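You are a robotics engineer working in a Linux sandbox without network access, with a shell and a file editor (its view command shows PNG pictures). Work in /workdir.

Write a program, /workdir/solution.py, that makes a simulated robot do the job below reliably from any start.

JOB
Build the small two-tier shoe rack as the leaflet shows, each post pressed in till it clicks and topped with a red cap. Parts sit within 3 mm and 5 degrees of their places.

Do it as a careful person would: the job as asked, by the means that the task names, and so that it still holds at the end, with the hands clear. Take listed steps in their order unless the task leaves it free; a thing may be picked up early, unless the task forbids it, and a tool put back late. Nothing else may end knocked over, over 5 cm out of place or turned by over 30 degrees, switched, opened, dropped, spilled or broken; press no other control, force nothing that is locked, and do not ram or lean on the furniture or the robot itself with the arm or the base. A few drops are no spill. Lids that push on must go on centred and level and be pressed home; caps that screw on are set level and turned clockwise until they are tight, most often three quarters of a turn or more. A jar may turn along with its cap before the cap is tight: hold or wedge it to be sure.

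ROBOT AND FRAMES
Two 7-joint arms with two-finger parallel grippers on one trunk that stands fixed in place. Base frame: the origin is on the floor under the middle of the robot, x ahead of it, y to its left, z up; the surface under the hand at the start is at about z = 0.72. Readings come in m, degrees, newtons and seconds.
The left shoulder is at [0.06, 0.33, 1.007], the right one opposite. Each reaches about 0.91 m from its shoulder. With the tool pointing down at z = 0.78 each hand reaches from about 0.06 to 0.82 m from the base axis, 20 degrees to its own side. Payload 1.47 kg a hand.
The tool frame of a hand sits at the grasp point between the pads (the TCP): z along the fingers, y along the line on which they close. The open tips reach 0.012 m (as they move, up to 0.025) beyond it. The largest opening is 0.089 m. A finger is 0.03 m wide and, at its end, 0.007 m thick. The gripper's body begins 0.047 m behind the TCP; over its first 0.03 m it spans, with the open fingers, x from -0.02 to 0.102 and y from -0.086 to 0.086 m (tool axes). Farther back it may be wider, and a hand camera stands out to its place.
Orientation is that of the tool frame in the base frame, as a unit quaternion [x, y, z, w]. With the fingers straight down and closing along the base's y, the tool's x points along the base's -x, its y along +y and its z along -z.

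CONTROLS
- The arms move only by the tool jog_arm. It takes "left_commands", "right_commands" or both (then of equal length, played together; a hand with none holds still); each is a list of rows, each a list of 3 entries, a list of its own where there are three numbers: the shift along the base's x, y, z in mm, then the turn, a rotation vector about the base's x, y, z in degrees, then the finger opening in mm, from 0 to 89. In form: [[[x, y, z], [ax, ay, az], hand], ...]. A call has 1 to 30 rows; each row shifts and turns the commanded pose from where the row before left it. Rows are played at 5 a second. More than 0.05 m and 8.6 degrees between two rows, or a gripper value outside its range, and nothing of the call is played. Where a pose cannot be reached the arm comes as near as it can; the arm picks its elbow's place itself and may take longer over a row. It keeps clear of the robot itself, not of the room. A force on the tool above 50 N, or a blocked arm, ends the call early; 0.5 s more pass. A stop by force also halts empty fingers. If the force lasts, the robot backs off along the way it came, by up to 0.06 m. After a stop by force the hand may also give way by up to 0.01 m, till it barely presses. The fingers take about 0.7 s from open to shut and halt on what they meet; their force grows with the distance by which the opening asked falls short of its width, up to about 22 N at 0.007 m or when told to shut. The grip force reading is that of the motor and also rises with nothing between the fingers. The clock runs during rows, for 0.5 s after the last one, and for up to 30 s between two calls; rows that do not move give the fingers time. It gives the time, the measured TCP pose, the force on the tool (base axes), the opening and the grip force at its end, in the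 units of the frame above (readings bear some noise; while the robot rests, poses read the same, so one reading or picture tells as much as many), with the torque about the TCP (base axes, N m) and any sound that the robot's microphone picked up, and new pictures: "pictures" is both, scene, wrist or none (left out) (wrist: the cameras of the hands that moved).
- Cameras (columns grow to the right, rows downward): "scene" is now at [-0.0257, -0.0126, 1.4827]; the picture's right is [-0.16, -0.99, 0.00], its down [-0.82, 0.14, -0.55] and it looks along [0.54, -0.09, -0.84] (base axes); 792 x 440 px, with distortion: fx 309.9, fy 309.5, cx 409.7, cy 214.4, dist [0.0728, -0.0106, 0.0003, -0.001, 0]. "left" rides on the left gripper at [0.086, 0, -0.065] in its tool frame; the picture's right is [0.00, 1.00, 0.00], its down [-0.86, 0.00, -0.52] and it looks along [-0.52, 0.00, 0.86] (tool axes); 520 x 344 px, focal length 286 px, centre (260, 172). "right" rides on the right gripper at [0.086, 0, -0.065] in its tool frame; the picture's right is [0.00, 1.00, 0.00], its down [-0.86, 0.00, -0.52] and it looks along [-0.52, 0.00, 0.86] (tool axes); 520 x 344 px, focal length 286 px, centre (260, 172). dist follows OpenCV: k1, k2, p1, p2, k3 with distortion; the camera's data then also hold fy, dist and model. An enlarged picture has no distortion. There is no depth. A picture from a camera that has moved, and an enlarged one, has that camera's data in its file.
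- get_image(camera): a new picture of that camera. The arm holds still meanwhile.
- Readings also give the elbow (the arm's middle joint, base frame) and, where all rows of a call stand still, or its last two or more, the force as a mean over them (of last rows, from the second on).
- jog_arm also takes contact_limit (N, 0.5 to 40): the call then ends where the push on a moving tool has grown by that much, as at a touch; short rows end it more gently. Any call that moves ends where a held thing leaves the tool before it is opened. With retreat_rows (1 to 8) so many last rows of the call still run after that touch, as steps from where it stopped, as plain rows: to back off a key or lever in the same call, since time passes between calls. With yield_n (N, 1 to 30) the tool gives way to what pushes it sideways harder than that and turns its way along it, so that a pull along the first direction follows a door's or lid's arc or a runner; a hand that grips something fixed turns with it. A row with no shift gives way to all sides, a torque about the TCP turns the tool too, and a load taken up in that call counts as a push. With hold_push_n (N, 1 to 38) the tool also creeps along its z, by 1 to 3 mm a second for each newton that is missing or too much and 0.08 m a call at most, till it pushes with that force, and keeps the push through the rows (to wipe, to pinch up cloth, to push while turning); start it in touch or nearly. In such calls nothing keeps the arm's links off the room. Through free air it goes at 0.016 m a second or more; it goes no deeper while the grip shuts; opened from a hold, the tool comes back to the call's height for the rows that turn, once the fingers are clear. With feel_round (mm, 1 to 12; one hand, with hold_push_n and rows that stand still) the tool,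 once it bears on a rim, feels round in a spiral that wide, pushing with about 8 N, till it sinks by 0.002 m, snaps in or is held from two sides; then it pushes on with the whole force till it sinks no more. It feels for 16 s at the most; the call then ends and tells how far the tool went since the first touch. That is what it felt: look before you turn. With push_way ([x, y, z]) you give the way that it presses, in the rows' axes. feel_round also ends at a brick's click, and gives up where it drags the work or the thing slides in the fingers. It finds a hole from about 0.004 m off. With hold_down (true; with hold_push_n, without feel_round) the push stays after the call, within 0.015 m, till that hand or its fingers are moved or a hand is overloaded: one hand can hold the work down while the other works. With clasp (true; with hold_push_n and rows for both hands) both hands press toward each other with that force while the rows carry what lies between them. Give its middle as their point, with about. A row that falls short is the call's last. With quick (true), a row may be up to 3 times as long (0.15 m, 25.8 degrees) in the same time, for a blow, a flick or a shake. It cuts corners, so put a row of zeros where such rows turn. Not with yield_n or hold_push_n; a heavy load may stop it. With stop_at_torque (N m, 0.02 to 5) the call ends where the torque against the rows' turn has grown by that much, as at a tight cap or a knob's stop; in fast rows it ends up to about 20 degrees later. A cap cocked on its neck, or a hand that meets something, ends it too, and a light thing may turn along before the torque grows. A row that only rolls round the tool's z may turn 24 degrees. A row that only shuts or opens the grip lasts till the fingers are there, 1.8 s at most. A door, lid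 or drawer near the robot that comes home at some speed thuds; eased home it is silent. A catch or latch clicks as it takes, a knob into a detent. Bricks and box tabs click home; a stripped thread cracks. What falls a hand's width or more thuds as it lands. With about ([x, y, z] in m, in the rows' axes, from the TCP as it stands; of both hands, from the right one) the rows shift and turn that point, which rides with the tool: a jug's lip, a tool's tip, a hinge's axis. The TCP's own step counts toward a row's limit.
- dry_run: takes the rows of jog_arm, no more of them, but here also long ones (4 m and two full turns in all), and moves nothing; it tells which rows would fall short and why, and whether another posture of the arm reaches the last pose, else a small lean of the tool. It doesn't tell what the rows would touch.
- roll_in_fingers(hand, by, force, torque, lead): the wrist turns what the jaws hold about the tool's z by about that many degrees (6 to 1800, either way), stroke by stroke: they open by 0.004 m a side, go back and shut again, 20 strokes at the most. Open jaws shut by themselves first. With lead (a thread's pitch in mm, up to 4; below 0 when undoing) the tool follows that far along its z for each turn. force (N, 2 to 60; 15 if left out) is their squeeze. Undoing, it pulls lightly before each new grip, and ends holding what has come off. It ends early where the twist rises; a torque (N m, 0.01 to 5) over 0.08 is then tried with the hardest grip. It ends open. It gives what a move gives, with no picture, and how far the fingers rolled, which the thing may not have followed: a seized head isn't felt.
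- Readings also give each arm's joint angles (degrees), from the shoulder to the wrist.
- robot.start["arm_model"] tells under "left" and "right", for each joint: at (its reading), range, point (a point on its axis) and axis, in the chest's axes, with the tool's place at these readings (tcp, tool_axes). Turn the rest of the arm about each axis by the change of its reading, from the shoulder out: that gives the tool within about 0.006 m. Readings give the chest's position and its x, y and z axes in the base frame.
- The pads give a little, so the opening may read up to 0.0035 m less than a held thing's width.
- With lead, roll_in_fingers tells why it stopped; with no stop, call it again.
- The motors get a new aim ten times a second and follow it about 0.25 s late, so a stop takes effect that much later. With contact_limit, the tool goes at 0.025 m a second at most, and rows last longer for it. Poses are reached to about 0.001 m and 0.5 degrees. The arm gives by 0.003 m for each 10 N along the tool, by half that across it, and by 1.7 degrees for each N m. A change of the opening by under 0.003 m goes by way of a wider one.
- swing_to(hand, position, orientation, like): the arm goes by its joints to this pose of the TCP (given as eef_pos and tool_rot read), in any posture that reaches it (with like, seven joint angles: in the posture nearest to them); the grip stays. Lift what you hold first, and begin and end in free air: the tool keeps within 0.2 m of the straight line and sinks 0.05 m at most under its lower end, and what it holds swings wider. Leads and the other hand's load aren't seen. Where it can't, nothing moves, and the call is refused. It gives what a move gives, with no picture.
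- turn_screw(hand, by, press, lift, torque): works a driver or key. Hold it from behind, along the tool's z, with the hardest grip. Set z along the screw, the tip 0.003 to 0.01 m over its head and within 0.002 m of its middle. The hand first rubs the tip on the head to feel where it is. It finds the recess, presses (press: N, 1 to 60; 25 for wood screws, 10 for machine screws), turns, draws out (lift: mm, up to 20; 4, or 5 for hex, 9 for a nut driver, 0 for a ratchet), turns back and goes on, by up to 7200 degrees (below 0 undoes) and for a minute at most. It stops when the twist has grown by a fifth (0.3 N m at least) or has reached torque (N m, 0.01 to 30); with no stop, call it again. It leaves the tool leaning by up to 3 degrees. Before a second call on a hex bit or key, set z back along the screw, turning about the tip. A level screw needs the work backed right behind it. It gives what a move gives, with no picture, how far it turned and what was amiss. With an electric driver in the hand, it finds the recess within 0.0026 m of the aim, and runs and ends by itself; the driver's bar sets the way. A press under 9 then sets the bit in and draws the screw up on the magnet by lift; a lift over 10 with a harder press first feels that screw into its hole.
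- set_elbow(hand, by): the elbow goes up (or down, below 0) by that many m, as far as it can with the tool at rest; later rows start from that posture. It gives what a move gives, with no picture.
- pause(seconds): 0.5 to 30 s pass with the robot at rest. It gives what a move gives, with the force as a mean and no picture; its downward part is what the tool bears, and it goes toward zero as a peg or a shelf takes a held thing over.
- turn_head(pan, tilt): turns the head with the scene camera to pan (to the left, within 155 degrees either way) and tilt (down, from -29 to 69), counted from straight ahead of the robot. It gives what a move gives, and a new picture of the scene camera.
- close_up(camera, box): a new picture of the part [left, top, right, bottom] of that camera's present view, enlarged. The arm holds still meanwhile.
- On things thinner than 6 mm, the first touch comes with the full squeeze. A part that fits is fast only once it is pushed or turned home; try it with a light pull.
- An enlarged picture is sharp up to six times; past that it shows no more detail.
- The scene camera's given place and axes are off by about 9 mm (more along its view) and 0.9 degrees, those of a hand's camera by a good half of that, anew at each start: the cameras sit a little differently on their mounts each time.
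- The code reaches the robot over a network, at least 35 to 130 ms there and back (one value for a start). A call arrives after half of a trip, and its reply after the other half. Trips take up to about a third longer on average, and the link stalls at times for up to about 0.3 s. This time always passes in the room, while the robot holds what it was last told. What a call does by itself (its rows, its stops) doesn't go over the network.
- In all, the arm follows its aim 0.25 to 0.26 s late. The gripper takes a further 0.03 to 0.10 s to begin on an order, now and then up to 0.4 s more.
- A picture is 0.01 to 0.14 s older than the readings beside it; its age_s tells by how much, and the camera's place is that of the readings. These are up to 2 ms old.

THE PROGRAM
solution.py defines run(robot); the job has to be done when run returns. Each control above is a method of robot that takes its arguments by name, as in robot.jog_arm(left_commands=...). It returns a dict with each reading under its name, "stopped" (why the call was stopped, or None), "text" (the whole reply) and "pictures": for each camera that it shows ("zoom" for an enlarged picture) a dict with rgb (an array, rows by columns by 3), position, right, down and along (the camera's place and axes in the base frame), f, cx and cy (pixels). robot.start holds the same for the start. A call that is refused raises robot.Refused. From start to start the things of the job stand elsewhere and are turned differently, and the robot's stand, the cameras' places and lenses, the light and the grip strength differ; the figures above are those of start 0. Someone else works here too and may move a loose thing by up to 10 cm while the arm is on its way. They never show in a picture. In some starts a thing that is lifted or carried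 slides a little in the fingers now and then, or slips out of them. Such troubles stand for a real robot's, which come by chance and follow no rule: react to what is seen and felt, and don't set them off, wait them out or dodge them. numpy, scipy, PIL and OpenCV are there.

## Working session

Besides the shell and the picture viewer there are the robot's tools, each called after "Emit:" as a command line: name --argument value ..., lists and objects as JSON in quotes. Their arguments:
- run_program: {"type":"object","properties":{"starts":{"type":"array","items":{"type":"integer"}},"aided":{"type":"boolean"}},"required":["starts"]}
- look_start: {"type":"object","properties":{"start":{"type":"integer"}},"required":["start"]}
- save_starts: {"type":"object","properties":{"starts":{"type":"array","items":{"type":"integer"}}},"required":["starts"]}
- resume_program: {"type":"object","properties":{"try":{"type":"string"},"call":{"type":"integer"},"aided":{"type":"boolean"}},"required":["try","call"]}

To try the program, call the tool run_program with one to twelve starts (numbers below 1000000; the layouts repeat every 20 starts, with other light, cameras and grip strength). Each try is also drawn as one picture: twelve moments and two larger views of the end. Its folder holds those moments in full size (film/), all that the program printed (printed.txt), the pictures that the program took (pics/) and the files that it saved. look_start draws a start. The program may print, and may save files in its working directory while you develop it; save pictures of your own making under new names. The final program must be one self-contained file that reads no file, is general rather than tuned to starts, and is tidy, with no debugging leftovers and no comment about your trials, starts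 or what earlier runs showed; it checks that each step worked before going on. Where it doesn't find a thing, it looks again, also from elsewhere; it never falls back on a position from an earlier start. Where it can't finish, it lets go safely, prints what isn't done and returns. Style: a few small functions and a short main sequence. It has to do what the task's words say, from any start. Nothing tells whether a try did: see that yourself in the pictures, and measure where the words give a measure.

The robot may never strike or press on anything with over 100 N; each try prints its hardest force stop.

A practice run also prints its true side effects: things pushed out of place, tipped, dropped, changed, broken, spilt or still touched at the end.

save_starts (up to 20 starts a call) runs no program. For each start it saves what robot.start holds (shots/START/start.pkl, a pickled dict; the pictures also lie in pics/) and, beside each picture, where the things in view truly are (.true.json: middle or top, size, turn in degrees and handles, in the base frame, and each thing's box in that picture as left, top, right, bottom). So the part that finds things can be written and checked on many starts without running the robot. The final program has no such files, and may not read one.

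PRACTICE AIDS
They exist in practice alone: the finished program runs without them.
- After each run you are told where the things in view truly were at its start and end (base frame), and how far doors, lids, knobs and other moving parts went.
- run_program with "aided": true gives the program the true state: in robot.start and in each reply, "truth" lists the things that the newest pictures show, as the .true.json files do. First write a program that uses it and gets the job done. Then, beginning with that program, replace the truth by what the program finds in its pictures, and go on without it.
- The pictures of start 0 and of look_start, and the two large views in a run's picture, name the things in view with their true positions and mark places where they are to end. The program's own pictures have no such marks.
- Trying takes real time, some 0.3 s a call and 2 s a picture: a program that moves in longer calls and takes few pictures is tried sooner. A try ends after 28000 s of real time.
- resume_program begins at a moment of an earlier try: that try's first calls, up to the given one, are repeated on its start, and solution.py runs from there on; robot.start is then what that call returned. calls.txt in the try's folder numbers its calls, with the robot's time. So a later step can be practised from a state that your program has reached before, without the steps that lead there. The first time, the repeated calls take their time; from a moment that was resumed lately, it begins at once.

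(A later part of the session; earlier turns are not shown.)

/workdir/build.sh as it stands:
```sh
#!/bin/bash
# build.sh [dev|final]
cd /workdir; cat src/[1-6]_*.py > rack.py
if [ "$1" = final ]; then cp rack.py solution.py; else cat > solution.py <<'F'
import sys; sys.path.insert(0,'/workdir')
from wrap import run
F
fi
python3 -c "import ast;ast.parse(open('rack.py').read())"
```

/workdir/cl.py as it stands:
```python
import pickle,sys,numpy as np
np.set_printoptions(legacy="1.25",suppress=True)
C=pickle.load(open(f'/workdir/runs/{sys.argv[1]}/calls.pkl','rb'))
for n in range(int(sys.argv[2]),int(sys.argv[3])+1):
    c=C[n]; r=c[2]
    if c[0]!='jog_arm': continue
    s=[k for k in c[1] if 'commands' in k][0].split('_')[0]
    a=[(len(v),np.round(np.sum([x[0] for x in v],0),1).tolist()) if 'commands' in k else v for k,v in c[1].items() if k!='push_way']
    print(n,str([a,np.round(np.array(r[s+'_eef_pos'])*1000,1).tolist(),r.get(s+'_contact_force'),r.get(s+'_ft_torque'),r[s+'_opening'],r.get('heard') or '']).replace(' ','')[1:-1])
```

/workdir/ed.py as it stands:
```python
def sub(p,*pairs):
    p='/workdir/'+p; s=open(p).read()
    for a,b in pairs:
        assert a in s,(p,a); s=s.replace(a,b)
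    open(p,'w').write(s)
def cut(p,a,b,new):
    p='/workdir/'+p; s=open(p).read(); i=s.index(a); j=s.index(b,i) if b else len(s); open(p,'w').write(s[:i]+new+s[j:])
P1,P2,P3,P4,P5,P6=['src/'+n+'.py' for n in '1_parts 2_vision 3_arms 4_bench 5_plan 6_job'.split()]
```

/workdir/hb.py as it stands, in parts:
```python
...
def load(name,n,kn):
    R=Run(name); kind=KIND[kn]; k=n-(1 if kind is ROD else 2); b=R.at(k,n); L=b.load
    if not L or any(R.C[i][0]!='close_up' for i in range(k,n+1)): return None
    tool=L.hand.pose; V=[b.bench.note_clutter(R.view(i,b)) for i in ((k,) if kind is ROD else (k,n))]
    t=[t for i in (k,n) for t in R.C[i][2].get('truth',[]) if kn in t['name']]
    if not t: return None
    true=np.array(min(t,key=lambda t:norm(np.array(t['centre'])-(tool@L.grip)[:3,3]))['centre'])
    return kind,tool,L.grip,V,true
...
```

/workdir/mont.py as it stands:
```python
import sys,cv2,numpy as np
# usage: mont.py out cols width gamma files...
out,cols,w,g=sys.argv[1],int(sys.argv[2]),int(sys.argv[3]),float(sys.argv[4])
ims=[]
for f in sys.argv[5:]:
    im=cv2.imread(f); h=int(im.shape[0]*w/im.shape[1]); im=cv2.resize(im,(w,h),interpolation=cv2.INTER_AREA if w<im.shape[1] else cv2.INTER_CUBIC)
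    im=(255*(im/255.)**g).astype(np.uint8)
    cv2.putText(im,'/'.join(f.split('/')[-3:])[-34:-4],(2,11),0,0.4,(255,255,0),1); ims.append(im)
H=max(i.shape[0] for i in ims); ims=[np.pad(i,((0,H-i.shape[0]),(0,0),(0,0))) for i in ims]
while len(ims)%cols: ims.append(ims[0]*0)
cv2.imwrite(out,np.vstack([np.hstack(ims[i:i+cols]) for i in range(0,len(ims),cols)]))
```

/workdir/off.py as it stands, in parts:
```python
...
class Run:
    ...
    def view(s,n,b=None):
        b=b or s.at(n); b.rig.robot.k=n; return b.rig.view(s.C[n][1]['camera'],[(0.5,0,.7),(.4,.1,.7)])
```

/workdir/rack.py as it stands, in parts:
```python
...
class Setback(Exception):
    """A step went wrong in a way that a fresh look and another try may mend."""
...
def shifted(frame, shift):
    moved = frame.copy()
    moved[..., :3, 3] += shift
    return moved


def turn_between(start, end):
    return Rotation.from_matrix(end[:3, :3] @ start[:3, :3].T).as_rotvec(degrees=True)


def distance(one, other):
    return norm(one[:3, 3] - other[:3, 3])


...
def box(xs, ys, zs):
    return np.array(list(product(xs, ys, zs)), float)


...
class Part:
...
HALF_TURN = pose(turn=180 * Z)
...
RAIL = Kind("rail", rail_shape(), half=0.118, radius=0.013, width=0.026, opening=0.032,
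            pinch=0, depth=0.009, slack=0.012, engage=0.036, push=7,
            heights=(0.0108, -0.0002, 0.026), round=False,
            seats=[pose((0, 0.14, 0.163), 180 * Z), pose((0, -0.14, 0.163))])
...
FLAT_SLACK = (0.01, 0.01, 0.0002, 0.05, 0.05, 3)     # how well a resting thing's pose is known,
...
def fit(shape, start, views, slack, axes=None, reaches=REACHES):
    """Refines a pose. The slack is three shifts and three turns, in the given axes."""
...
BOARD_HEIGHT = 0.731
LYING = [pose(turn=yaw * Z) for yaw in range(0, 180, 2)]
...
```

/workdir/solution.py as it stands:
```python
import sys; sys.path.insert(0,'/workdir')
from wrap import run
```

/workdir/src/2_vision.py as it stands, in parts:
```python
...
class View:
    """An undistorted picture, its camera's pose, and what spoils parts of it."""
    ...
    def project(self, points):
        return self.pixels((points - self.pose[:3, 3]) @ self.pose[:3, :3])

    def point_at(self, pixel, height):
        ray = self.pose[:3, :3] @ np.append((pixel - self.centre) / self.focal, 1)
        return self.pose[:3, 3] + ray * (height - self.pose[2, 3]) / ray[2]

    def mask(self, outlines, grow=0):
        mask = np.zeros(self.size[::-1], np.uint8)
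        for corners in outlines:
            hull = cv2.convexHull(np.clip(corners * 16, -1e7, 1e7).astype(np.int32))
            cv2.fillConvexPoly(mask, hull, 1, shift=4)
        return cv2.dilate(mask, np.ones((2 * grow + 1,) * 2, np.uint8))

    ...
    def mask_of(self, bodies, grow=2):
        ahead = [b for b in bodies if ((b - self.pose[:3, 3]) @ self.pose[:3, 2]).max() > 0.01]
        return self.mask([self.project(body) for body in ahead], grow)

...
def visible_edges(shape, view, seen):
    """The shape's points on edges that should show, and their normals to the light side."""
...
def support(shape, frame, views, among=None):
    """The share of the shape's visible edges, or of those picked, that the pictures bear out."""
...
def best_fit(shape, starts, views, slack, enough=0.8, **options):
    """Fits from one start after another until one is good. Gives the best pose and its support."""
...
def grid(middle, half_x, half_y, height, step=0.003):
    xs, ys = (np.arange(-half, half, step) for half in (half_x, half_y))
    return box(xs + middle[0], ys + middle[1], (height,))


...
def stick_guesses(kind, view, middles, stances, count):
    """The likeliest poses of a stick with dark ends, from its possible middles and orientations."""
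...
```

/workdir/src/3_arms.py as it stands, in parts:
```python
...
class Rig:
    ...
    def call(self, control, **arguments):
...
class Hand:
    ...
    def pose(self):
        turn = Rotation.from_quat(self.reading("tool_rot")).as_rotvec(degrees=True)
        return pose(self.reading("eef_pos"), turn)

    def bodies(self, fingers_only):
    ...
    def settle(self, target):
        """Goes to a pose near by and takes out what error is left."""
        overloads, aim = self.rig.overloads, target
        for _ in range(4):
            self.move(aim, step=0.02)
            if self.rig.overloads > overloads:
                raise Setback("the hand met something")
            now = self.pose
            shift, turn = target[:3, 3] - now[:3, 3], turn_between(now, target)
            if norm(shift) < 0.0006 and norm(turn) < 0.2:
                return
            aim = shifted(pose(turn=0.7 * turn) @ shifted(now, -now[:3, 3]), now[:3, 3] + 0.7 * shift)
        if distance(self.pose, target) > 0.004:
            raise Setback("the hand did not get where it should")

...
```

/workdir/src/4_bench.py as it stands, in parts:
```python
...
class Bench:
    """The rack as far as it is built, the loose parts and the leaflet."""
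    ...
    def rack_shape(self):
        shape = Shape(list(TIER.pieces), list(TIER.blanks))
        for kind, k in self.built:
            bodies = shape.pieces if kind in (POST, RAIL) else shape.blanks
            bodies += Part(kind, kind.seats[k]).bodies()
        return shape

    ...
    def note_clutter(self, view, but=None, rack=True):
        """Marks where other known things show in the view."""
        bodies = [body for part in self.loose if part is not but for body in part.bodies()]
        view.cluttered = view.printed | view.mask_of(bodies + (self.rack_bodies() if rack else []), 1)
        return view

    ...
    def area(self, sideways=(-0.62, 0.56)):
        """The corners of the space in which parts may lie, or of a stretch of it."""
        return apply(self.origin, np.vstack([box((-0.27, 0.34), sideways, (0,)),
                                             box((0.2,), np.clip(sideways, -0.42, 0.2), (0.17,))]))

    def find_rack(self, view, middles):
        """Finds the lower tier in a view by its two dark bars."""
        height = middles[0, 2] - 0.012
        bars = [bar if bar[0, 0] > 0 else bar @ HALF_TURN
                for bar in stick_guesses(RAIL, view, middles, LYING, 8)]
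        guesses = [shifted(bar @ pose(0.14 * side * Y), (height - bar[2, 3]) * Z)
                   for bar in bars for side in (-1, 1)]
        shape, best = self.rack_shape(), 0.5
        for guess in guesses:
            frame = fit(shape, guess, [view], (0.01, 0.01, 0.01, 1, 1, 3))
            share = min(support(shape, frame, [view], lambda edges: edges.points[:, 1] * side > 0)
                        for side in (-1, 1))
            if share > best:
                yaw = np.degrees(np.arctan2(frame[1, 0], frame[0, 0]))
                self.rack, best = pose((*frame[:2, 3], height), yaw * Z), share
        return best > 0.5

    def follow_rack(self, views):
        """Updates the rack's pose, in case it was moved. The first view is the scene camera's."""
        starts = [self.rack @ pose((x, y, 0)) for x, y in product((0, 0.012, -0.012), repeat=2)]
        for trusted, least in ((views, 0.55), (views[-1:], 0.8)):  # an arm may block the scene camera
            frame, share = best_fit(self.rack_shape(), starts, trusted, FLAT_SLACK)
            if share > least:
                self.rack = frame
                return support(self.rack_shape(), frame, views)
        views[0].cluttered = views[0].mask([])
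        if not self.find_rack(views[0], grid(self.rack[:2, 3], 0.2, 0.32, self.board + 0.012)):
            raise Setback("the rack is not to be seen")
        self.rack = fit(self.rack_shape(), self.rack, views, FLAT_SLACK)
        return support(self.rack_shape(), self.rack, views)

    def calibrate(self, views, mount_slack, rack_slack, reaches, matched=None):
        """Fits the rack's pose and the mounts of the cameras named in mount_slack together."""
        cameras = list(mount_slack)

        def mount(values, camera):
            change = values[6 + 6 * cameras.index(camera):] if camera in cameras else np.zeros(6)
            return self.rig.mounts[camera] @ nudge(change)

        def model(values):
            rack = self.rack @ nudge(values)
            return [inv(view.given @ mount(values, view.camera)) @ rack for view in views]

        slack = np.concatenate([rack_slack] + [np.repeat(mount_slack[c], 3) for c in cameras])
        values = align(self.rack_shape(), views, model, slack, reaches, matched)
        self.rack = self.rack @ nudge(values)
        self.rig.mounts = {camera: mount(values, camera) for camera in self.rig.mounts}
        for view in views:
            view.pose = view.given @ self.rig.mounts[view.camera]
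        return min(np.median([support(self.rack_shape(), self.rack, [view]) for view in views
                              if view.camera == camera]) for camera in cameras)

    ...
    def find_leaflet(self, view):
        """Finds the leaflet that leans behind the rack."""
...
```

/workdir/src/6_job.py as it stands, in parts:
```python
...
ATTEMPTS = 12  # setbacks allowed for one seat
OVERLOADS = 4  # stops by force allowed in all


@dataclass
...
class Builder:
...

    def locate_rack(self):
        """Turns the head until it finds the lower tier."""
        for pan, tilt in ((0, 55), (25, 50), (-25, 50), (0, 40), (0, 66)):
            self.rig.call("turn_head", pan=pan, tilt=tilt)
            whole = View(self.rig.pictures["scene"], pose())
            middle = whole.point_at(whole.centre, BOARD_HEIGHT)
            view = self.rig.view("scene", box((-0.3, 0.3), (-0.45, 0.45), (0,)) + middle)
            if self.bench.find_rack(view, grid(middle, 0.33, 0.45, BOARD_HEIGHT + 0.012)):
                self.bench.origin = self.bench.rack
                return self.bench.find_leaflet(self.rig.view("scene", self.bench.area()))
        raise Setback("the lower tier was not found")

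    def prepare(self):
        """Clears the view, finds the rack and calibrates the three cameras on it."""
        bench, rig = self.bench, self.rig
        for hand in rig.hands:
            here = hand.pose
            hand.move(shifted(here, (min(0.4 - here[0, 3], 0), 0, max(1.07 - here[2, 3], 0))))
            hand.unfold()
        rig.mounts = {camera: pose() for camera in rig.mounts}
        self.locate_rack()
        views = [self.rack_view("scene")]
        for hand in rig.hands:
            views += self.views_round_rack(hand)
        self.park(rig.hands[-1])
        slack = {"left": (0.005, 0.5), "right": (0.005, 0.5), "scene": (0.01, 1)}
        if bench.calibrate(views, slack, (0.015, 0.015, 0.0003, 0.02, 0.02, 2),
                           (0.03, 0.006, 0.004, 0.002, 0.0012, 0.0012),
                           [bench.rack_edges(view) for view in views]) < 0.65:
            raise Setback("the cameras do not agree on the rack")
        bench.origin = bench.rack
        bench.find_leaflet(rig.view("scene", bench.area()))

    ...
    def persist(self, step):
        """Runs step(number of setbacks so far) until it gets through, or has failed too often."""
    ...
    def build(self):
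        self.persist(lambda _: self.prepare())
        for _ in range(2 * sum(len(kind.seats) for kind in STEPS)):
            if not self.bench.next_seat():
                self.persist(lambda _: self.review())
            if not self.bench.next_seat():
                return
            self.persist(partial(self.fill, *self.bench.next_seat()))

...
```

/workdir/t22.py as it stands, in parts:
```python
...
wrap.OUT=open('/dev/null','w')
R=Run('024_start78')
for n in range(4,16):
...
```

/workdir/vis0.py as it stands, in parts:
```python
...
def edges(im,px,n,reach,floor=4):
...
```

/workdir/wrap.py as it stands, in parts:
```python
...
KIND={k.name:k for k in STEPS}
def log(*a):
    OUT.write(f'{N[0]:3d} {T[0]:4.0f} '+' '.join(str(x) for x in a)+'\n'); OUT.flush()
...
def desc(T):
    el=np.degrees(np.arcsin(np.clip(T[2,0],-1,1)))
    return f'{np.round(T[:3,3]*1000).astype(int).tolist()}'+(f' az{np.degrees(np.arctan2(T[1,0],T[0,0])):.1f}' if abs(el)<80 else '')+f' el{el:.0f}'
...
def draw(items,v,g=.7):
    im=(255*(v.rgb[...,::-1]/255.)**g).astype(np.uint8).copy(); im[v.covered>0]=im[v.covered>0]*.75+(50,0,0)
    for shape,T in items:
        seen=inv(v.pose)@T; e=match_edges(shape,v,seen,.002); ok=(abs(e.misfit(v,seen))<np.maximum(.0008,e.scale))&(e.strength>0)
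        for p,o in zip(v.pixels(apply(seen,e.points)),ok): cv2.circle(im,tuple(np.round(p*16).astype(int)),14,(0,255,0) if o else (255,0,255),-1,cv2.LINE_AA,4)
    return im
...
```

View /workdir/m.jpg

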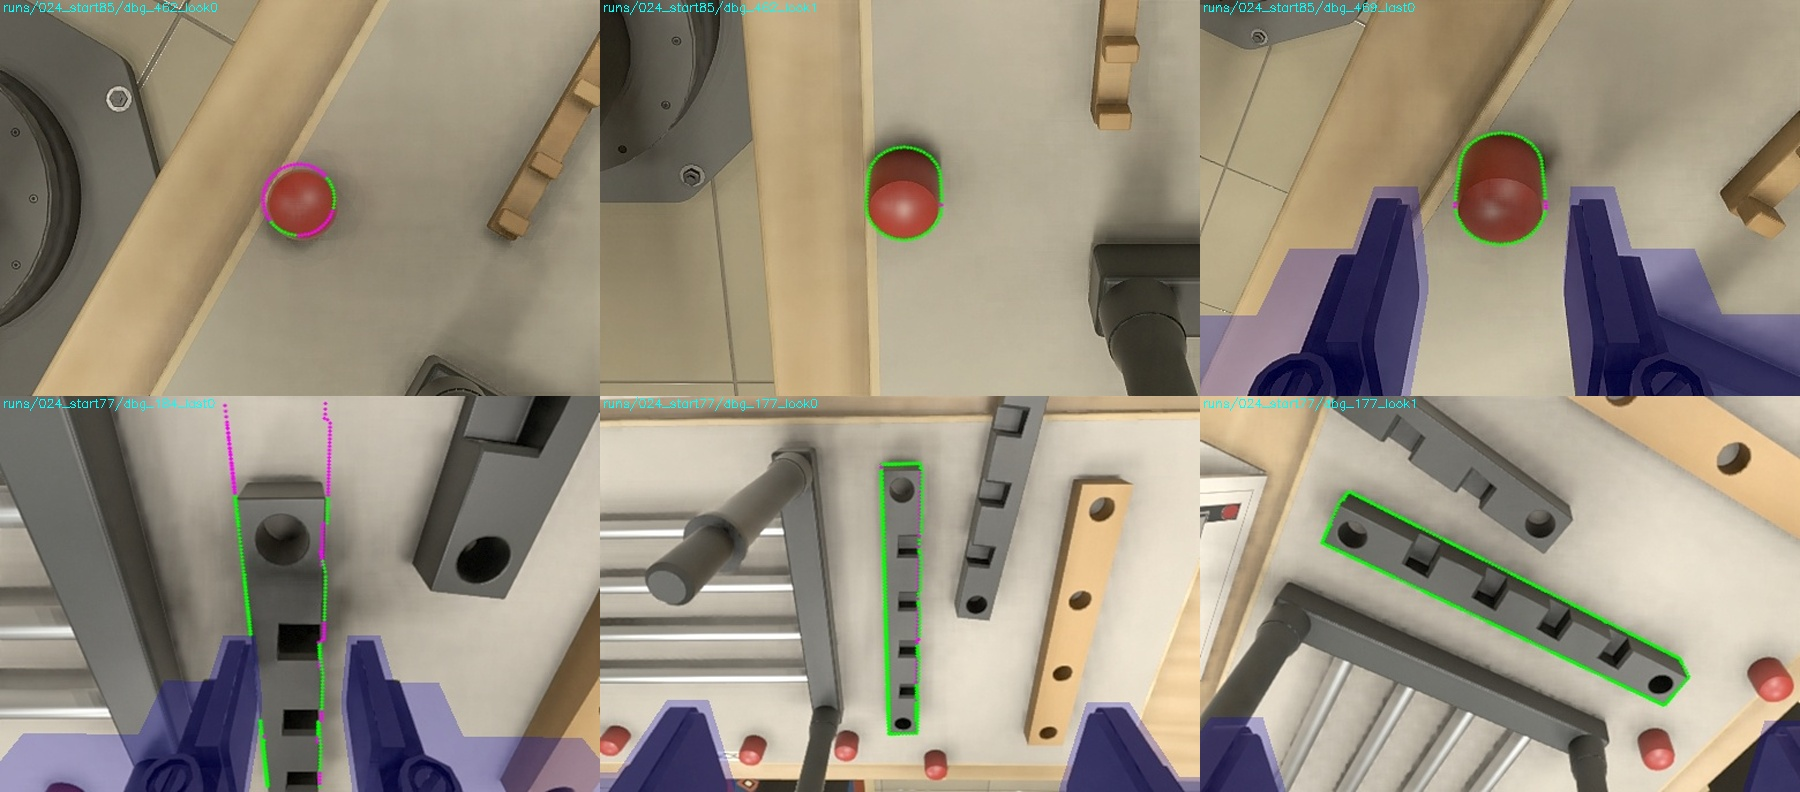

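```bash
cd /workdir && ./lg.sh 024_start70 341 540 40 | grep -v "short\|picked" | cut -c1-120; cat runs/02[134]*/log.txt runs/01[67]*/log.txt | grep -o "picked last [0-9.]* 0.0[0-9]*" | awk '{w=($4>0.025)?"rail":($4>0.02)?"cap":($4>0.0135)?"post":"rod"; print w,$3}' | sort | awk '{a[$1]=a[$1]" "$2; n[$1]++} END{for(k in a) print k,n[k],substr(a[k],1,60)}'
```

```text
== runs/024_start70
341 483 touch 917.1 4
348 490 set True [0.8,-1.3,0.4] F[-1.7,0.2,5.0] conf 0.78 rack [1.9,-0.9]
352 496 PICK rod 3 left 0.96 [390,237,747] az-0.2 el0 yaw180 tilt-0 roll10 look 0.86 
366 515 held 0.98 slid [0.4,-0.2,-0.4] -0.4 yaw90 tilt0
380 531 set True [-0.3,-0.4,0.1] F[-1.0,1.1,4.7] conf 0.81 rack [1.7,-1.2]
382 537 review ro0.67 ro0.64 ro0.64 ca0.00 ca0.00 ca0.00 ca0.00
388 546 PICK cap 0 left 1.17 [391,453,742] el90 yaw195 tilt-0 look 0.97 
403 564 held 0.75 0.96 slid [0.8,-0.2,-0.3] -0.0 yaw180 tilt-0
417 580 follow 0.73 
417 580 set True [1.6,0.1,-0.0] F[-4.1,2.4,10.3] conf 0.77 rack [0.7,-1.0]
421 590 PICK cap 1 left 0.96 [229,133,743] el90 yaw165 tilt-0 look 0.78 
436 612 held 0.75 0.98 slid [1.9,0.1,-0.3] 0.1 yaw180 tilt0
450 628 set True [-0.5,-0.4,-0.2] F[-0.2,2.7,10.3] conf 0.79 rack [1.1,-0.9]
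457 648 PICK cap 2 right 1.11 [245,-66,743] el90 yaw285 tilt-0 look 0.93 
472 667 held 0.92 1.00 slid [-0.4,0.2,0.1] -0.1 yaw180 tilt0
486 683 set True [1.9,0.8,-0.2] F[-4.9,-2.7,10.2] conf 0.94 rack [1.9,-1.0]
490 692 PICK cap 3 right 3.12 [309,200,743] el90 yaw285 tilt-24 look 0.84 
504 716 follow 0.61 
505 716 held 1.00 0.94 slid [0.2,0.0,0.3] -0.1 yaw180 tilt-24
515 730 pressed False [2.7,0.8,4.6] F[-2.9,-4.4,19.1]
519 734 follow 0.62 
520 734 held 1.00 1.00 slid [-0.3,0.2,-1.3] -15.7 yaw180 tilt-24
534 750 follow 0.68 
534 750 set True [-0.6,0.7,-0.3] F[-0.7,-3.0,9.8] conf 0.64 rack [-8.4,-5.8]
537 757 review ro0.68 ro0.68 ro0.67
537 757 END real 1028 cpu 70
rod 142  0.22 0.65 0.68 0.70 0.71 0.73 0.80 0.84 0.87 0.87 0.87 0.88
cap 121  0.64 0.65 0.66 0.67 0.67 0.82 0.82 0.85 0.85 0.86 0.91 0.91
rail 79  0.69 0.75 0.81 0.81 0.82 0.82 0.83 0.83 0.84 0.85 0.86 0.87
post 172  0.65 0.68 0.74 0.81 0.83 0.85 0.86 0.86 0.86 0.86 0.87 0.87
```

```bash
cd /workdir && python3 cl.py 024_start70 502 532; grep "last" runs/024_start77/log.txt | head -3;  python3 mont.py m.jpg 3 600 1 runs/024_start70/dbg_504_fol?.jpg runs/024_start70/dbg_505_held1.jpg runs/024_start70/dbg_520_held?.jpg runs/024_start70/dbg_534_fol1.jpg
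```

```text
502 [(26,[18.0,-326.4,0.4])],[326.1,-122.2,974.8],[0.4,0.2,0.0],[-0.01,-0.01,0.01],0.0241,''
506 [(1,[-3.4,0.7,-0.7])],[321.8,-120.4,973.6],[-0.5,-0.3,-0.1],[0.02,0.02,0.01],0.0241,''
507 [(2,[0.9,-1.1,-20.3])],[321.5,-121.2,953.7],[0.1,0.4,0.5],[0.0,0.01,0.05],0.0241,''
508 [(1,[0.8,-0.2,-0.3])],[321.9,-120.1,952.3],[0.1,-0.6,-0.1],[0.0,-0.01,0.02],0.0241,''
509 [(1,[0.5,-1.0,0.7])],[322.0,-121.2,953.6],[0.2,-0.1,0.1],[0.01,0.02,0.04],0.0241,''
510 [(1,[0.5,-0.2,-0.2])],[323.1,-121.3,953.4],[-0.4,-0.3,-0.1],[-0.03,-0.03,-0.03],0.0241,''
511 [(13,[0.0,0.0,-12.0]),8],[325.0,-120.4,945.4],[-0.8,-0.6,8.2],[-0.12,0.11,-0.01],0.0241,''
512 [(4,[0.0,0.0,-7.0]),9],[325.1,-120.9,941.3],[-0.8,-2.8,11.4],[-0.12,0.1,0.08],0.0236,''
513 [(6,[0.0,0.0,0.0]),10],[324.9,-120.9,941.0],[1.2,-1.5,9.4],[-0.07,0.01,0.01],0.0236,''
514 [(6,[0.0,0.0,0.0]),10],[325.1,-120.8,940.8],[-1.0,-4.5,11.6],[-0.12,0.07,0.03],0.0236,''
515 [(6,[0.0,0.0,0.0]),20],[325.4,-120.7,939.9],[-2.9,-4.4,19.1],[-0.14,0.11,0.02],0.0236,''
516 [(6,[-2.7,-0.8,34.2])],[319.7,-121.4,964.0],[0.0,-0.6,1.0],[0.0,-0.01,-0.01],0.0236,''
517 [(1,[3.0,-0.1,10.1])],[322.7,-121.5,976.0],[0.3,-0.8,-0.1],[-0.01,-0.01,0.02],0.0236,''
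521 [(3,[-19.3,-1.5,-3.8])],[305.5,-122.9,971.5],[0.4,-0.2,-0.5],[0.03,-0.02,0.04],0.0236,''
522 [(1,[-2.1,-0.1,-18.6])],[301.9,-123.2,952.5],[0.3,-0.2,0.8],[0.01,0.02,0.01],0.0236,''
523 [(1,[1.1,0.1,0.3])],[303.9,-123.4,953.2],[0.1,0.9,-0.8],[0.05,0.01,-0.01],0.0236,''
524 [(1,[-0.3,0.3,-0.2])],[303.7,-123.5,952.2],[0.3,-0.6,-0.7],[0.02,0.0,-0.01],0.0236,''
525 [(1,[-0.2,0.3,0.5])],[302.7,-123.2,952.1],[0.3,-0.5,-0.4],[-0.01,0.0,0.01],0.0236,''
526 [(13,[0.0,0.0,-12.0]),8],[302.9,-122.6,941.2],[1.2,-0.6,0.1],[0.02,-0.04,0.02],0.0236,''
527 [(4,[0.0,0.0,-7.0]),9],[302.7,-122.6,934.9],[2.8,-0.4,2.5],[-0.03,-0.1,0.0],0.0236,''
528 [(6,[0.0,0.0,0.0]),10],[302.8,-122.3,934.6],[-0.7,-3.0,9.8],[-0.07,-0.09,-0.01],0.0236,''
529 [(1,[0.0,0.0,2.2])],[302.8,-122.2,934.6],[1.5,-2.0,6.3],[-0.03,-0.1,0.01],0.0236,''
530 [(2,[0.0,0.0,0.0])],[302.7,-122.4,934.6],[0.1,0.4,0.5],[0.02,0.03,0.0],0.0357,''
531 [(3,[0.7,-0.6,37.6])],[300.9,-123.6,969.2],[-0.4,0.4,-0.5],[-0.01,0.01,0.01],0.0357,''
532 [(4,[71.0,0.4,139.4])],[373.2,-121.9,1109.8],[0.6,-0.9,0.3],[-0.03,-0.01,0.0],0.0885,''
 52  116   picked last 0.97 0.0145 J[46,49,35,54,-28,72,15]
 84  163   picked last 0.97 0.0148 J[-1,-13,2,131,0,62,0]
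117  208   picked last 0.99 0.0145 J[-8,14,10,100,-2,66,2]
```

View /workdir/m.jpg

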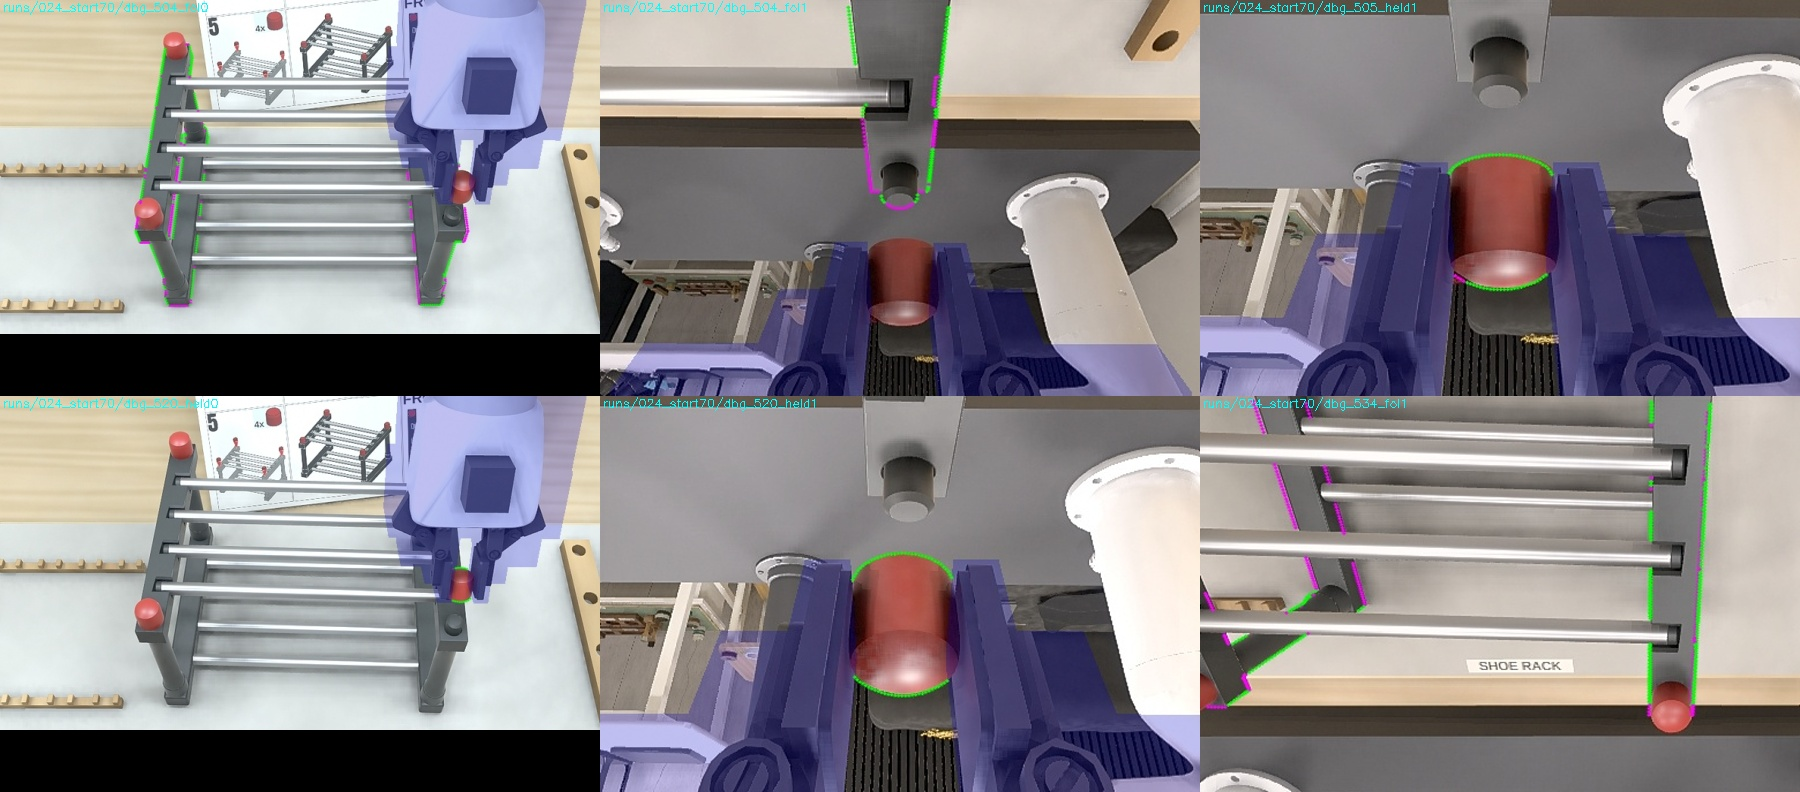

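```bash
cd /workdir && cat > t24.py <<'F'
import os; os.environ['OMP_NUM_THREADS']=os.environ['OPENBLAS_NUM_THREADS']='1'
from off import *
import glob,re,multiprocessing as mp
wrap.OUT=open('/dev/null','w'); cv2.setNumThreads(1)
def job(f):
    name=f.split('/')[1]; R=Run(name); out=[]; held=[]
    for l in open(f):
        if 'PICK' in l: kind=KIND[l.split()[3]]; seat=int(l.split()[4]); held=[]
        if ' held ' in l and 'slid [' in l: held.append(int(l.split()[0]))
        if ' set True' in l and len(held)==1:
            n=held[0]; m=int(l.split()[0]); k=n-(1 if kind is ROD else 2)
            if m+1>=len(R.C) or any(R.C[i][0]!='close_up' for i in (k,k+1,m-1,m)): continue
            b=R.at(k,k); be=b.bench; L=b.load; h=L.hand; V=[be.note_clutter(R.view(i,b),rack=False) for i in (k,k+1)]
            for v in V: v.cluttered|=v.mask_of(Part(kind,h.pose@L.grip).bodies(),4)
            S=be.rack_shape(); prior=be.rack; after=R.C[n+1][3]; grip=after['load'][1]; J=after['rack']
            Sc=fit(S,prior,V[:1],FLAT_SLACK); Hd=fit(S,prior,V[1:],FLAT_SLACK)
            p=[i for i in range(n,m) if 'hold_push_n' in R.C[i][1]][-1]; r=R.C[p][2]; s=h.side
            tool=pose(r[s+'_eef_pos'],Rotation.from_quat(r[s+'_tool_rot']).as_rotvec(degrees=True)); F=np.array(r[s+'_contact_force'])
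            b2=R.at(m-1,m-1); v2=b2.bench.note_clutter(R.view(m-1,b2),rack=False); S2=b2.bench.rack_shape(); A=fit(S2,J,[v2],FLAT_SLACK)
            at=lambda T:(T@kind.seats[seat])[:2,3]
            if support(S2,A,[v2])<.75 or support(S,Sc,V[:1])<.6: continue
            true=(tool@grip)[:2,3]-(at(A)-at(Sc))
            ne=[len(visible_edges(S,v,inv(v.pose)@J)[0]) for v in V]
            out.append(dict(kind=kind.name,seat=seat,run=name[2:],n=n,side=s,J=at(J)-true,S=at(Sc)-true,H=at(Hd)-true,P=at(prior)-true,sS=support(S,Sc,V[:1]),sH=support(S,Hd,V[1:]),ne=ne,F=F[:2],mv=at(A)-at(Sc)))
    return out
if __name__=='__main__':
    F=[f for f in sorted(glob.glob('runs/0[12]*/log.txt')) if f[5:8] in('017','021','023','024')]
    with mp.Pool() as P: out=sum(P.map(job,F,1),[])
    pickle.dump(out,open('/tmp/ins.pkl','wb'))
F
time python3 t24.py; cat > t25.py <<'F'
import pickle,numpy as np
O=pickle.load(open('/tmp/ins.pkl','rb'))
for k in 'post rail rod cap'.split():
    L=[o for o in O if o['kind']==k]; print(k,len(L),'edges',np.median([o['ne'] for o in L],0))
    for tag,f in (('joint',lambda o:o['J']),('scene',lambda o:o['S']),('hand',lambda o:o['H']),('prior',lambda o:o['P']),('avg',lambda o:(o['S']+o['H'])/2),('avg ok',lambda o:(o['S']+o['H'])/2 if o['sH']>.75 else o['S']),('2:1',lambda o:(2*o['S']+o['H'])/3 if o['sH']>.75 else o['S'])):
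        e=np.array([f(o) for o in L])*1000; n=np.linalg.norm(e,axis=1)
        print(f'   {tag:7s} mean {e.mean(0).round(2)} rms {np.sqrt((e**2).mean(0)).round(2)} p90 {np.percentile(n,90):.1f} max {np.sort(n)[-3:].round(1)}')
F
python3 t25.py
```

```text
post 104 edges [303.5 197. ]
   joint   mean [-0.19 -0.2 ] rms [0.8 0.5] p90 1.2 max [3.  3.1 3.5]
   scene   mean [-0.24 -0.15] rms [0.83 0.48] p90 1.5 max [2.3 2.6 3.8]
   hand    mean [-0.24 -0.24] rms [0.86 0.69] p90 1.7 max [2.6 2.9 3.9]
   prior   mean [-0.17 -0.13] rms [0.87 0.53] p90 1.6 max [2.6 2.9 3.8]
   avg     mean [-0.24 -0.19] rms [0.74 0.45] p90 1.2 max [1.9 2.5 3.8]
   avg ok  mean [-0.23 -0.19] rms [0.75 0.45] p90 1.2 max [2.  2.5 3.8]
   2:1     mean [-0.23 -0.18] rms [0.76 0.42] p90 1.1 max [2.  2.6 3.7]
rail 43 edges [530.  67.]
   joint   mean [-0.71 -0.11] rms [1.02 0.53] p90 1.8 max [2.1 2.3 2.8]
   scene   mean [-0.7  -0.09] rms [1.11 0.51] p90 1.8 max [2.3 2.4 2.5]
   hand    mean [-0.34 -0.13] rms [1.16 0.68] p90 1.9 max [2.1 2.6 3.8]
   prior   mean [-0.68 -0.11] rms [1.3  0.54] p90 2.0 max [2.5 3.4 4.3]
   avg     mean [-0.52 -0.11] rms [0.91 0.54] p90 1.7 max [2.  2.1 2.4]
   avg ok  mean [-0.52 -0.11] rms [0.91 0.54] p90 1.7 max [2.  2.1 2.4]
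   2:1     mean [-0.58 -0.11] rms [0.93 0.52] p90 1.6 max [1.9 2.2 2.4]
rod 78 edges [722. 153.]
   joint   mean [-0.31  0.29] rms [0.47 0.56] p90 1.1 max [1.4 1.4 1.5]
   scene   mean [-0.34  0.3 ] rms [0.55 0.57] p90 1.2 max [1.5 1.5 1.6]
   hand    mean [-0.2   0.32] rms [0.64 0.68] p90 1.4 max [1.9 2.4 2.6]
   prior   mean [-0.35  0.3 ] rms [0.56 0.58] p90 1.2 max [1.4 1.5 1.5]
   avg     mean [-0.27  0.31] rms [0.48 0.58] p90 1.2 max [1.3 1.4 1.5]
   avg ok  mean [-0.27  0.31] rms [0.48 0.58] p90 1.2 max [1.3 1.4 1.5]
   2:1     mean [-0.29  0.3 ] rms [0.48 0.57] p90 1.1 max [1.3 1.4 1.4]
cap 63 edges [635. 301.]
   joint   mean [-0.46  0.02] rms [0.69 0.41] p90 1.1 max [1.4 1.5 1.7]
   scene   mean [-0.43 -0.03] rms [0.79 0.59] p90 1.4 max [1.7 1.9 2.5]
   hand    mean [-0.04  0.01] rms [2.99 0.39] p90 4.5 max [ 9.2  9.9 10.9]
   prior   mean [-0.51 -0.02] rms [0.84 0.61] p90 1.5 max [1.8 2.4 2.5]
   avg     mean [-0.24 -0.01] rms [1.64 0.39] p90 2.8 max [4.9 5.1 6. ]
   avg ok  mean [-0.48 -0.02] rms [0.91 0.51] p90 1.5 max [2.5 2.5 2.8]
   2:1     mean [-0.46 -0.02] rms [0.84 0.53] p90 1.5 max [1.9 2.1 2.5]
real	0m57.045s
user	1m48.544s
sys	0m0.852s
```

```bash
cd /workdir && python3 - <<'F'
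from ed import *
sub(P1,('''def distance(one, other):''','''def towards(start, end, share):
    """The pose that lies this share of the way from start to end."""
    turned = pose(turn=share * turn_between(start, end)) @ shifted(start, -start[:3, 3])
    return shifted(turned, (1 - share) * start[:3, 3] + share * end[:3, 3])


def distance(one, other):'''))
cut(P3,'            now = self.pose\n            shift, turn = target','        if distance(self.pose, target) > 0.004','''            if distance(self.pose, target) < 0.0006 and norm(turn_between(self.pose, target)) < 0.2:
                return
            aim = towards(self.pose, target, 0.7)
''')
cut(P4,'    def find_rack(self','    def calibrate(','''    def find_rack(self, view, middles):
        """Finds the lower tier by its two dark bars, in a view that may be off along its axis."""
        height, eye = middles[0, 2] - 0.012, view.pose[:3, 3]
        bars = [bar if bar[0, 0] > 0 else bar @ HALF_TURN
                for bar in stick_guesses(RAIL, view, middles, LYING, 10)]
        shape, best = self.rack_shape(), 0.65
        for bar, side, nearer in product(bars, (-1, 1), (0, 0.03, -0.03)):
            guess = shifted(bar @ pose((0, 0.14 * side, -0.012)), nearer * (eye - bar[:3, 3]))
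            frame = fit(shape, guess, [view], (0.01, 0.01, 0.01, 1, 1, 3))
            share = min(support(shape, frame, [view], lambda edges: edges.points[:, 1] * end > 0)
                        for end in (-1, 1))
            if share > best:
                yaw = np.degrees(np.arctan2(frame[1, 0], frame[0, 0]))
                self.rack, best = pose(view.point_at(view.project(frame[:3, 3]), height), yaw * Z), share
        return best > 0.65

    def follow_rack(self, views):
        """Updates the rack's pose from the scene camera's view and a hand's. Either may mislead."""
        shape = self.rack_shape()
        starts = [self.rack @ pose((x, y, 0)) for x, y in product((0, 0.012, -0.012), repeat=2)]
        fits = [best_fit(shape, starts, some, FLAT_SLACK) for some in (views[:1], views, views[-1:])]
        good = [frame for (frame, share), least in zip(fits, (0.65, 0.55, 0.8)) if share > least]
        if good:
            self.rack = towards(good[0], good[:2][-1], 0.5)
        else:
            views[0].cluttered = views[0].mask([])
            if not self.find_rack(views[0], grid(self.rack[:2, 3], 0.2, 0.32, self.board + 0.012)):
                raise Setback("the rack is not to be seen")
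            self.rack = fit(shape, self.rack, views, FLAT_SLACK)
        return support(shape, self.rack, views)

''')
F
./build.sh dev; cat > t26.py <<'F'
import os; os.environ['OMP_NUM_THREADS']=os.environ['OPENBLAS_NUM_THREADS']='1'
from off import *
import glob,multiprocessing as mp
wrap.OUT=open('/dev/null','w'); cv2.setNumThreads(1)
def job(a):
    name,n,seed=a; R=Run(name); rng=np.random.default_rng(seed); b=R.at(n)
    true=R.C[36][3]['rack'] if '78' not in name else pose((.52,.02,.731)); M=R.C[36][3]['mounts']['scene'] if '78' not in name else pose()
    b.bench.rack=None; dz=rng.choice([-1,1])*rng.uniform(.015,.045)*('78' not in name)
    b.rig.mounts['scene']=M@pose((*rng.normal(0,.008,2),dz),rng.normal(0,1,3))
    whole=View(b.rig.pictures['scene'],pose()); middle=whole.point_at(whole.centre,BOARD_HEIGHT); v=R.view(n,b)
    S=[]; old=rack.support
    t=time.time(); ok=b.bench.find_rack(v,grid(middle,.33,.45,BOARD_HEIGHT+.012))
    return name[2:].replace('start',''),n,round(dz*1000),ok and (round(1000*distance(true,b.bench.rack)),round(norm(turn_between(true,b.bench.rack)))),round(time.time()-t,1)
if __name__=='__main__':
    J=[(f.split('/')[1],6,i) for i,f in enumerate(sorted(glob.glob('runs/0[12]*/log.txt'))) if f[5:8] in('016','017','021','023','024')]+[('024_start78',n,0) for n in (8,10,12,14)]
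    J=[j for j in J if Run(j[0]).C[j[1]][0]=='close_up' and len(Run(j[0]).C)>37]
    with mp.Pool() as P: out=P.map(job,J,1)
    print(len(out),np.mean([o[4] for o in out]),[o for o in out if not o[3] or o[3][0]>45 or o[3][1]>4 or '78' in o[0]])
F
time python3 t26.py; python3 - <<'F'
import pickle,numpy as np
O=pickle.load(open('/tmp/ins.pkl','rb'))
for k in 'post rail rod cap'.split():
    e=np.array([(o['S']+o['J'])/2 for o in O if o['kind']==k])*1000; n=np.linalg.norm(e,axis=1); print(k,np.sqrt((e**2).mean(0)).round(2),np.percentile(n,90).round(1),np.sort(n)[-3:].round(1))
F
```

```text
46 2.8260869565217392 [('6_10', 6, 39, (440, 10), 2.9), ('6_13', 6, 37, (54, 0), 2.7), ('6_17', 6, 21, (50, 0), 3.2), ('6_19', 6, -34, False, 3.5), ('3_63', 6, -28, (49, 1), 2.7), ('4_71', 6, 40, (46, 0), 2.9), ('4_76', 6, 41, False, 2.7), ('4_78', 6, 0, (18, 0), 2.5), ('4_78', 8, 0, (19, 2), 3.0), ('4_78', 10, 0, (1, 2), 3.3), ('4_78', 12, 0, False, 2.0), ('4_78', 14, 0, (130, 88), 1.9)]
post [0.77 0.42] 1.3 [2.  2.5 3.6]
rail [1.03 0.52] 1.7 [2.  2.3 2.3]
rod [0.47 0.57] 1.1 [1.4 1.4 1.5]
cap [0.7  0.47] 1.2 [1.5 1.7 1.7]
real	1m14.695s
user	2m22.003s
sys	0m0.888s
```

```bash
cd /workdir && python3 - <<'F'
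from ed import *
sub(P4,('''            share = min(support(shape, frame, [view], lambda edges: edges.points[:, 1] * end > 0)
                        for end in (-1, 1))
''','''            share = min(support(shape, frame, [view], among) for among in bars_and_ends)
'''),('''        shape, best = self.rack_shape(), 0.65
''','''        bars_and_ends = (lambda e: e.points[:, 1] > 0, lambda e: e.points[:, 1] < 0,
                         lambda e: abs(e.points[:, 0]) > 0.1)
        shape, best = self.rack_shape(), 0.6
'''),('return best > 0.65','return best > 0.6'),('product(bars, (-1, 1), (0, 0.03, -0.03))','product(bars, (-1, 1), (0, 0.025, -0.025, 0.05, -0.05))'),
('''share
        return best > 0.6''','''share
            if best > 0.85:
                break
        return best > 0.6'''))
cut(P6,'    def locate_rack(self):','    def prepare(self','''    def locate_rack(self, first):
        """Turns the head, from this one of its poses on, until it finds the lower tier; faces that."""
        bench, rig = self.bench, self.rig
        for pan, tilt in np.roll(HEAD_POSES, -first, axis=0).tolist():
            rig.call("turn_head", pan=pan, tilt=tilt)
            whole = View(rig.pictures["scene"], pose())
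            middle = whole.point_at(whole.centre, BOARD_HEIGHT)
            view = rig.view("scene", box((-0.3, 0.3), (-0.45, 0.45), (0,)) + middle)
            if bench.find_rack(view, grid(middle, 0.33, 0.45, BOARD_HEIGHT + 0.012)):
                bench.origin = bench.rack
                bearing = np.degrees(np.arctan2(bench.rack[1, 3], bench.rack[0, 3]))
                rig.call("turn_head", pan=20 * int(bearing / 20), tilt=55)
                return bench.find_leaflet(rig.view("scene", bench.area()))
        raise Setback("the lower tier was not found")

''')
sub(P6,('def prepare(self):','def prepare(self, setbacks):'),('self.locate_rack()','self.locate_rack(first=setbacks)'),('self.persist(lambda _: self.prepare())','self.persist(self.prepare)'),
('OVERLOADS = 4  # stops by force allowed in all\n','OVERLOADS = 4  # stops by force allowed in all\nHEAD_POSES = ((0, 55), (25, 50), (-25, 50), (0, 40), (0, 66))\n'))
F
./build.sh dev; time python3 t26.py
```

```text
46 2.4869565217391303 [('6_10', 6, 39, (440, 10), 3.5), ('6_13', 6, 37, (54, 0), 2.3), ('6_17', 6, 21, (50, 0), 2.8), ('6_19', 6, -34, (51, 0), 2.9), ('3_63', 6, -28, (49, 1), 2.3), ('4_71', 6, 40, (46, 0), 2.5), ('4_78', 6, 0, (18, 0), 1.8), ('4_78', 8, 0, (19, 2), 1.6), ('4_78', 10, 0, False, 4.6), ('4_78', 12, 0, False, 2.4), ('4_78', 14, 0, False, 2.3)]
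real	1m7.145s
user	2m6.873s
sys	0m0.975s
```

```bash
cd /workdir && cat > t27.py <<'F'
from t26 import *
import t26
i=[i for i,f in enumerate(sorted(glob.glob('runs/0[12]*/log.txt'))) if '016_start10' in f][0]
R=Run('016_start10'); print(desc(R.C[36][3]['rack']),[c[0] for c in R.C[1:10]])
f=Bench.find_rack
def g(s,v,m):
    r=f(s,v,m); T=fit(s.rack_shape(),s.rack,[v],(.01,.01,.03,1,1,3)); print(desc(s.rack),support(s.rack_shape(),T,[v]),[desc(x) for x in stick_guesses(RAIL,v,m,LYING,12)]); cv2.imwrite('m.jpg',draw([(s.rack_shape(),T)],v)); return r
Bench.find_rack=g; print(job(('016_start10',6,i)))
F
python3 t27.py
```

```text
[320, -387, 731] az-9.9 el0 ['jog_arm', 'swing_to', 'jog_arm', 'swing_to', 'turn_head', 'close_up', 'close_up', 'close_up', 'jog_arm']
[430, 39, 731] az0.6 el0 0.88596493 ['[433, -96, 743] az0.0 el0', '[433, 174, 743] az0.0 el0', '[349, -219, 743] az170.0 el0', '[430, 63, 743] az90.0 el0', '[388, 63, 743] az90.0 el0', '[472, 12, 743] az90.0 el0', '[418, -162, 743] az0.0 el0', '[388, 42, 743] az90.0 el0', '[430, 42, 743] az90.0 el0', '[472, 63, 743] az90.0 el0', '[475, 42, 743] az90.0 el0', '[391, 12, 743] az92.0 el0']
('6_10', 6, 39, (440, 10), 5.8)
```

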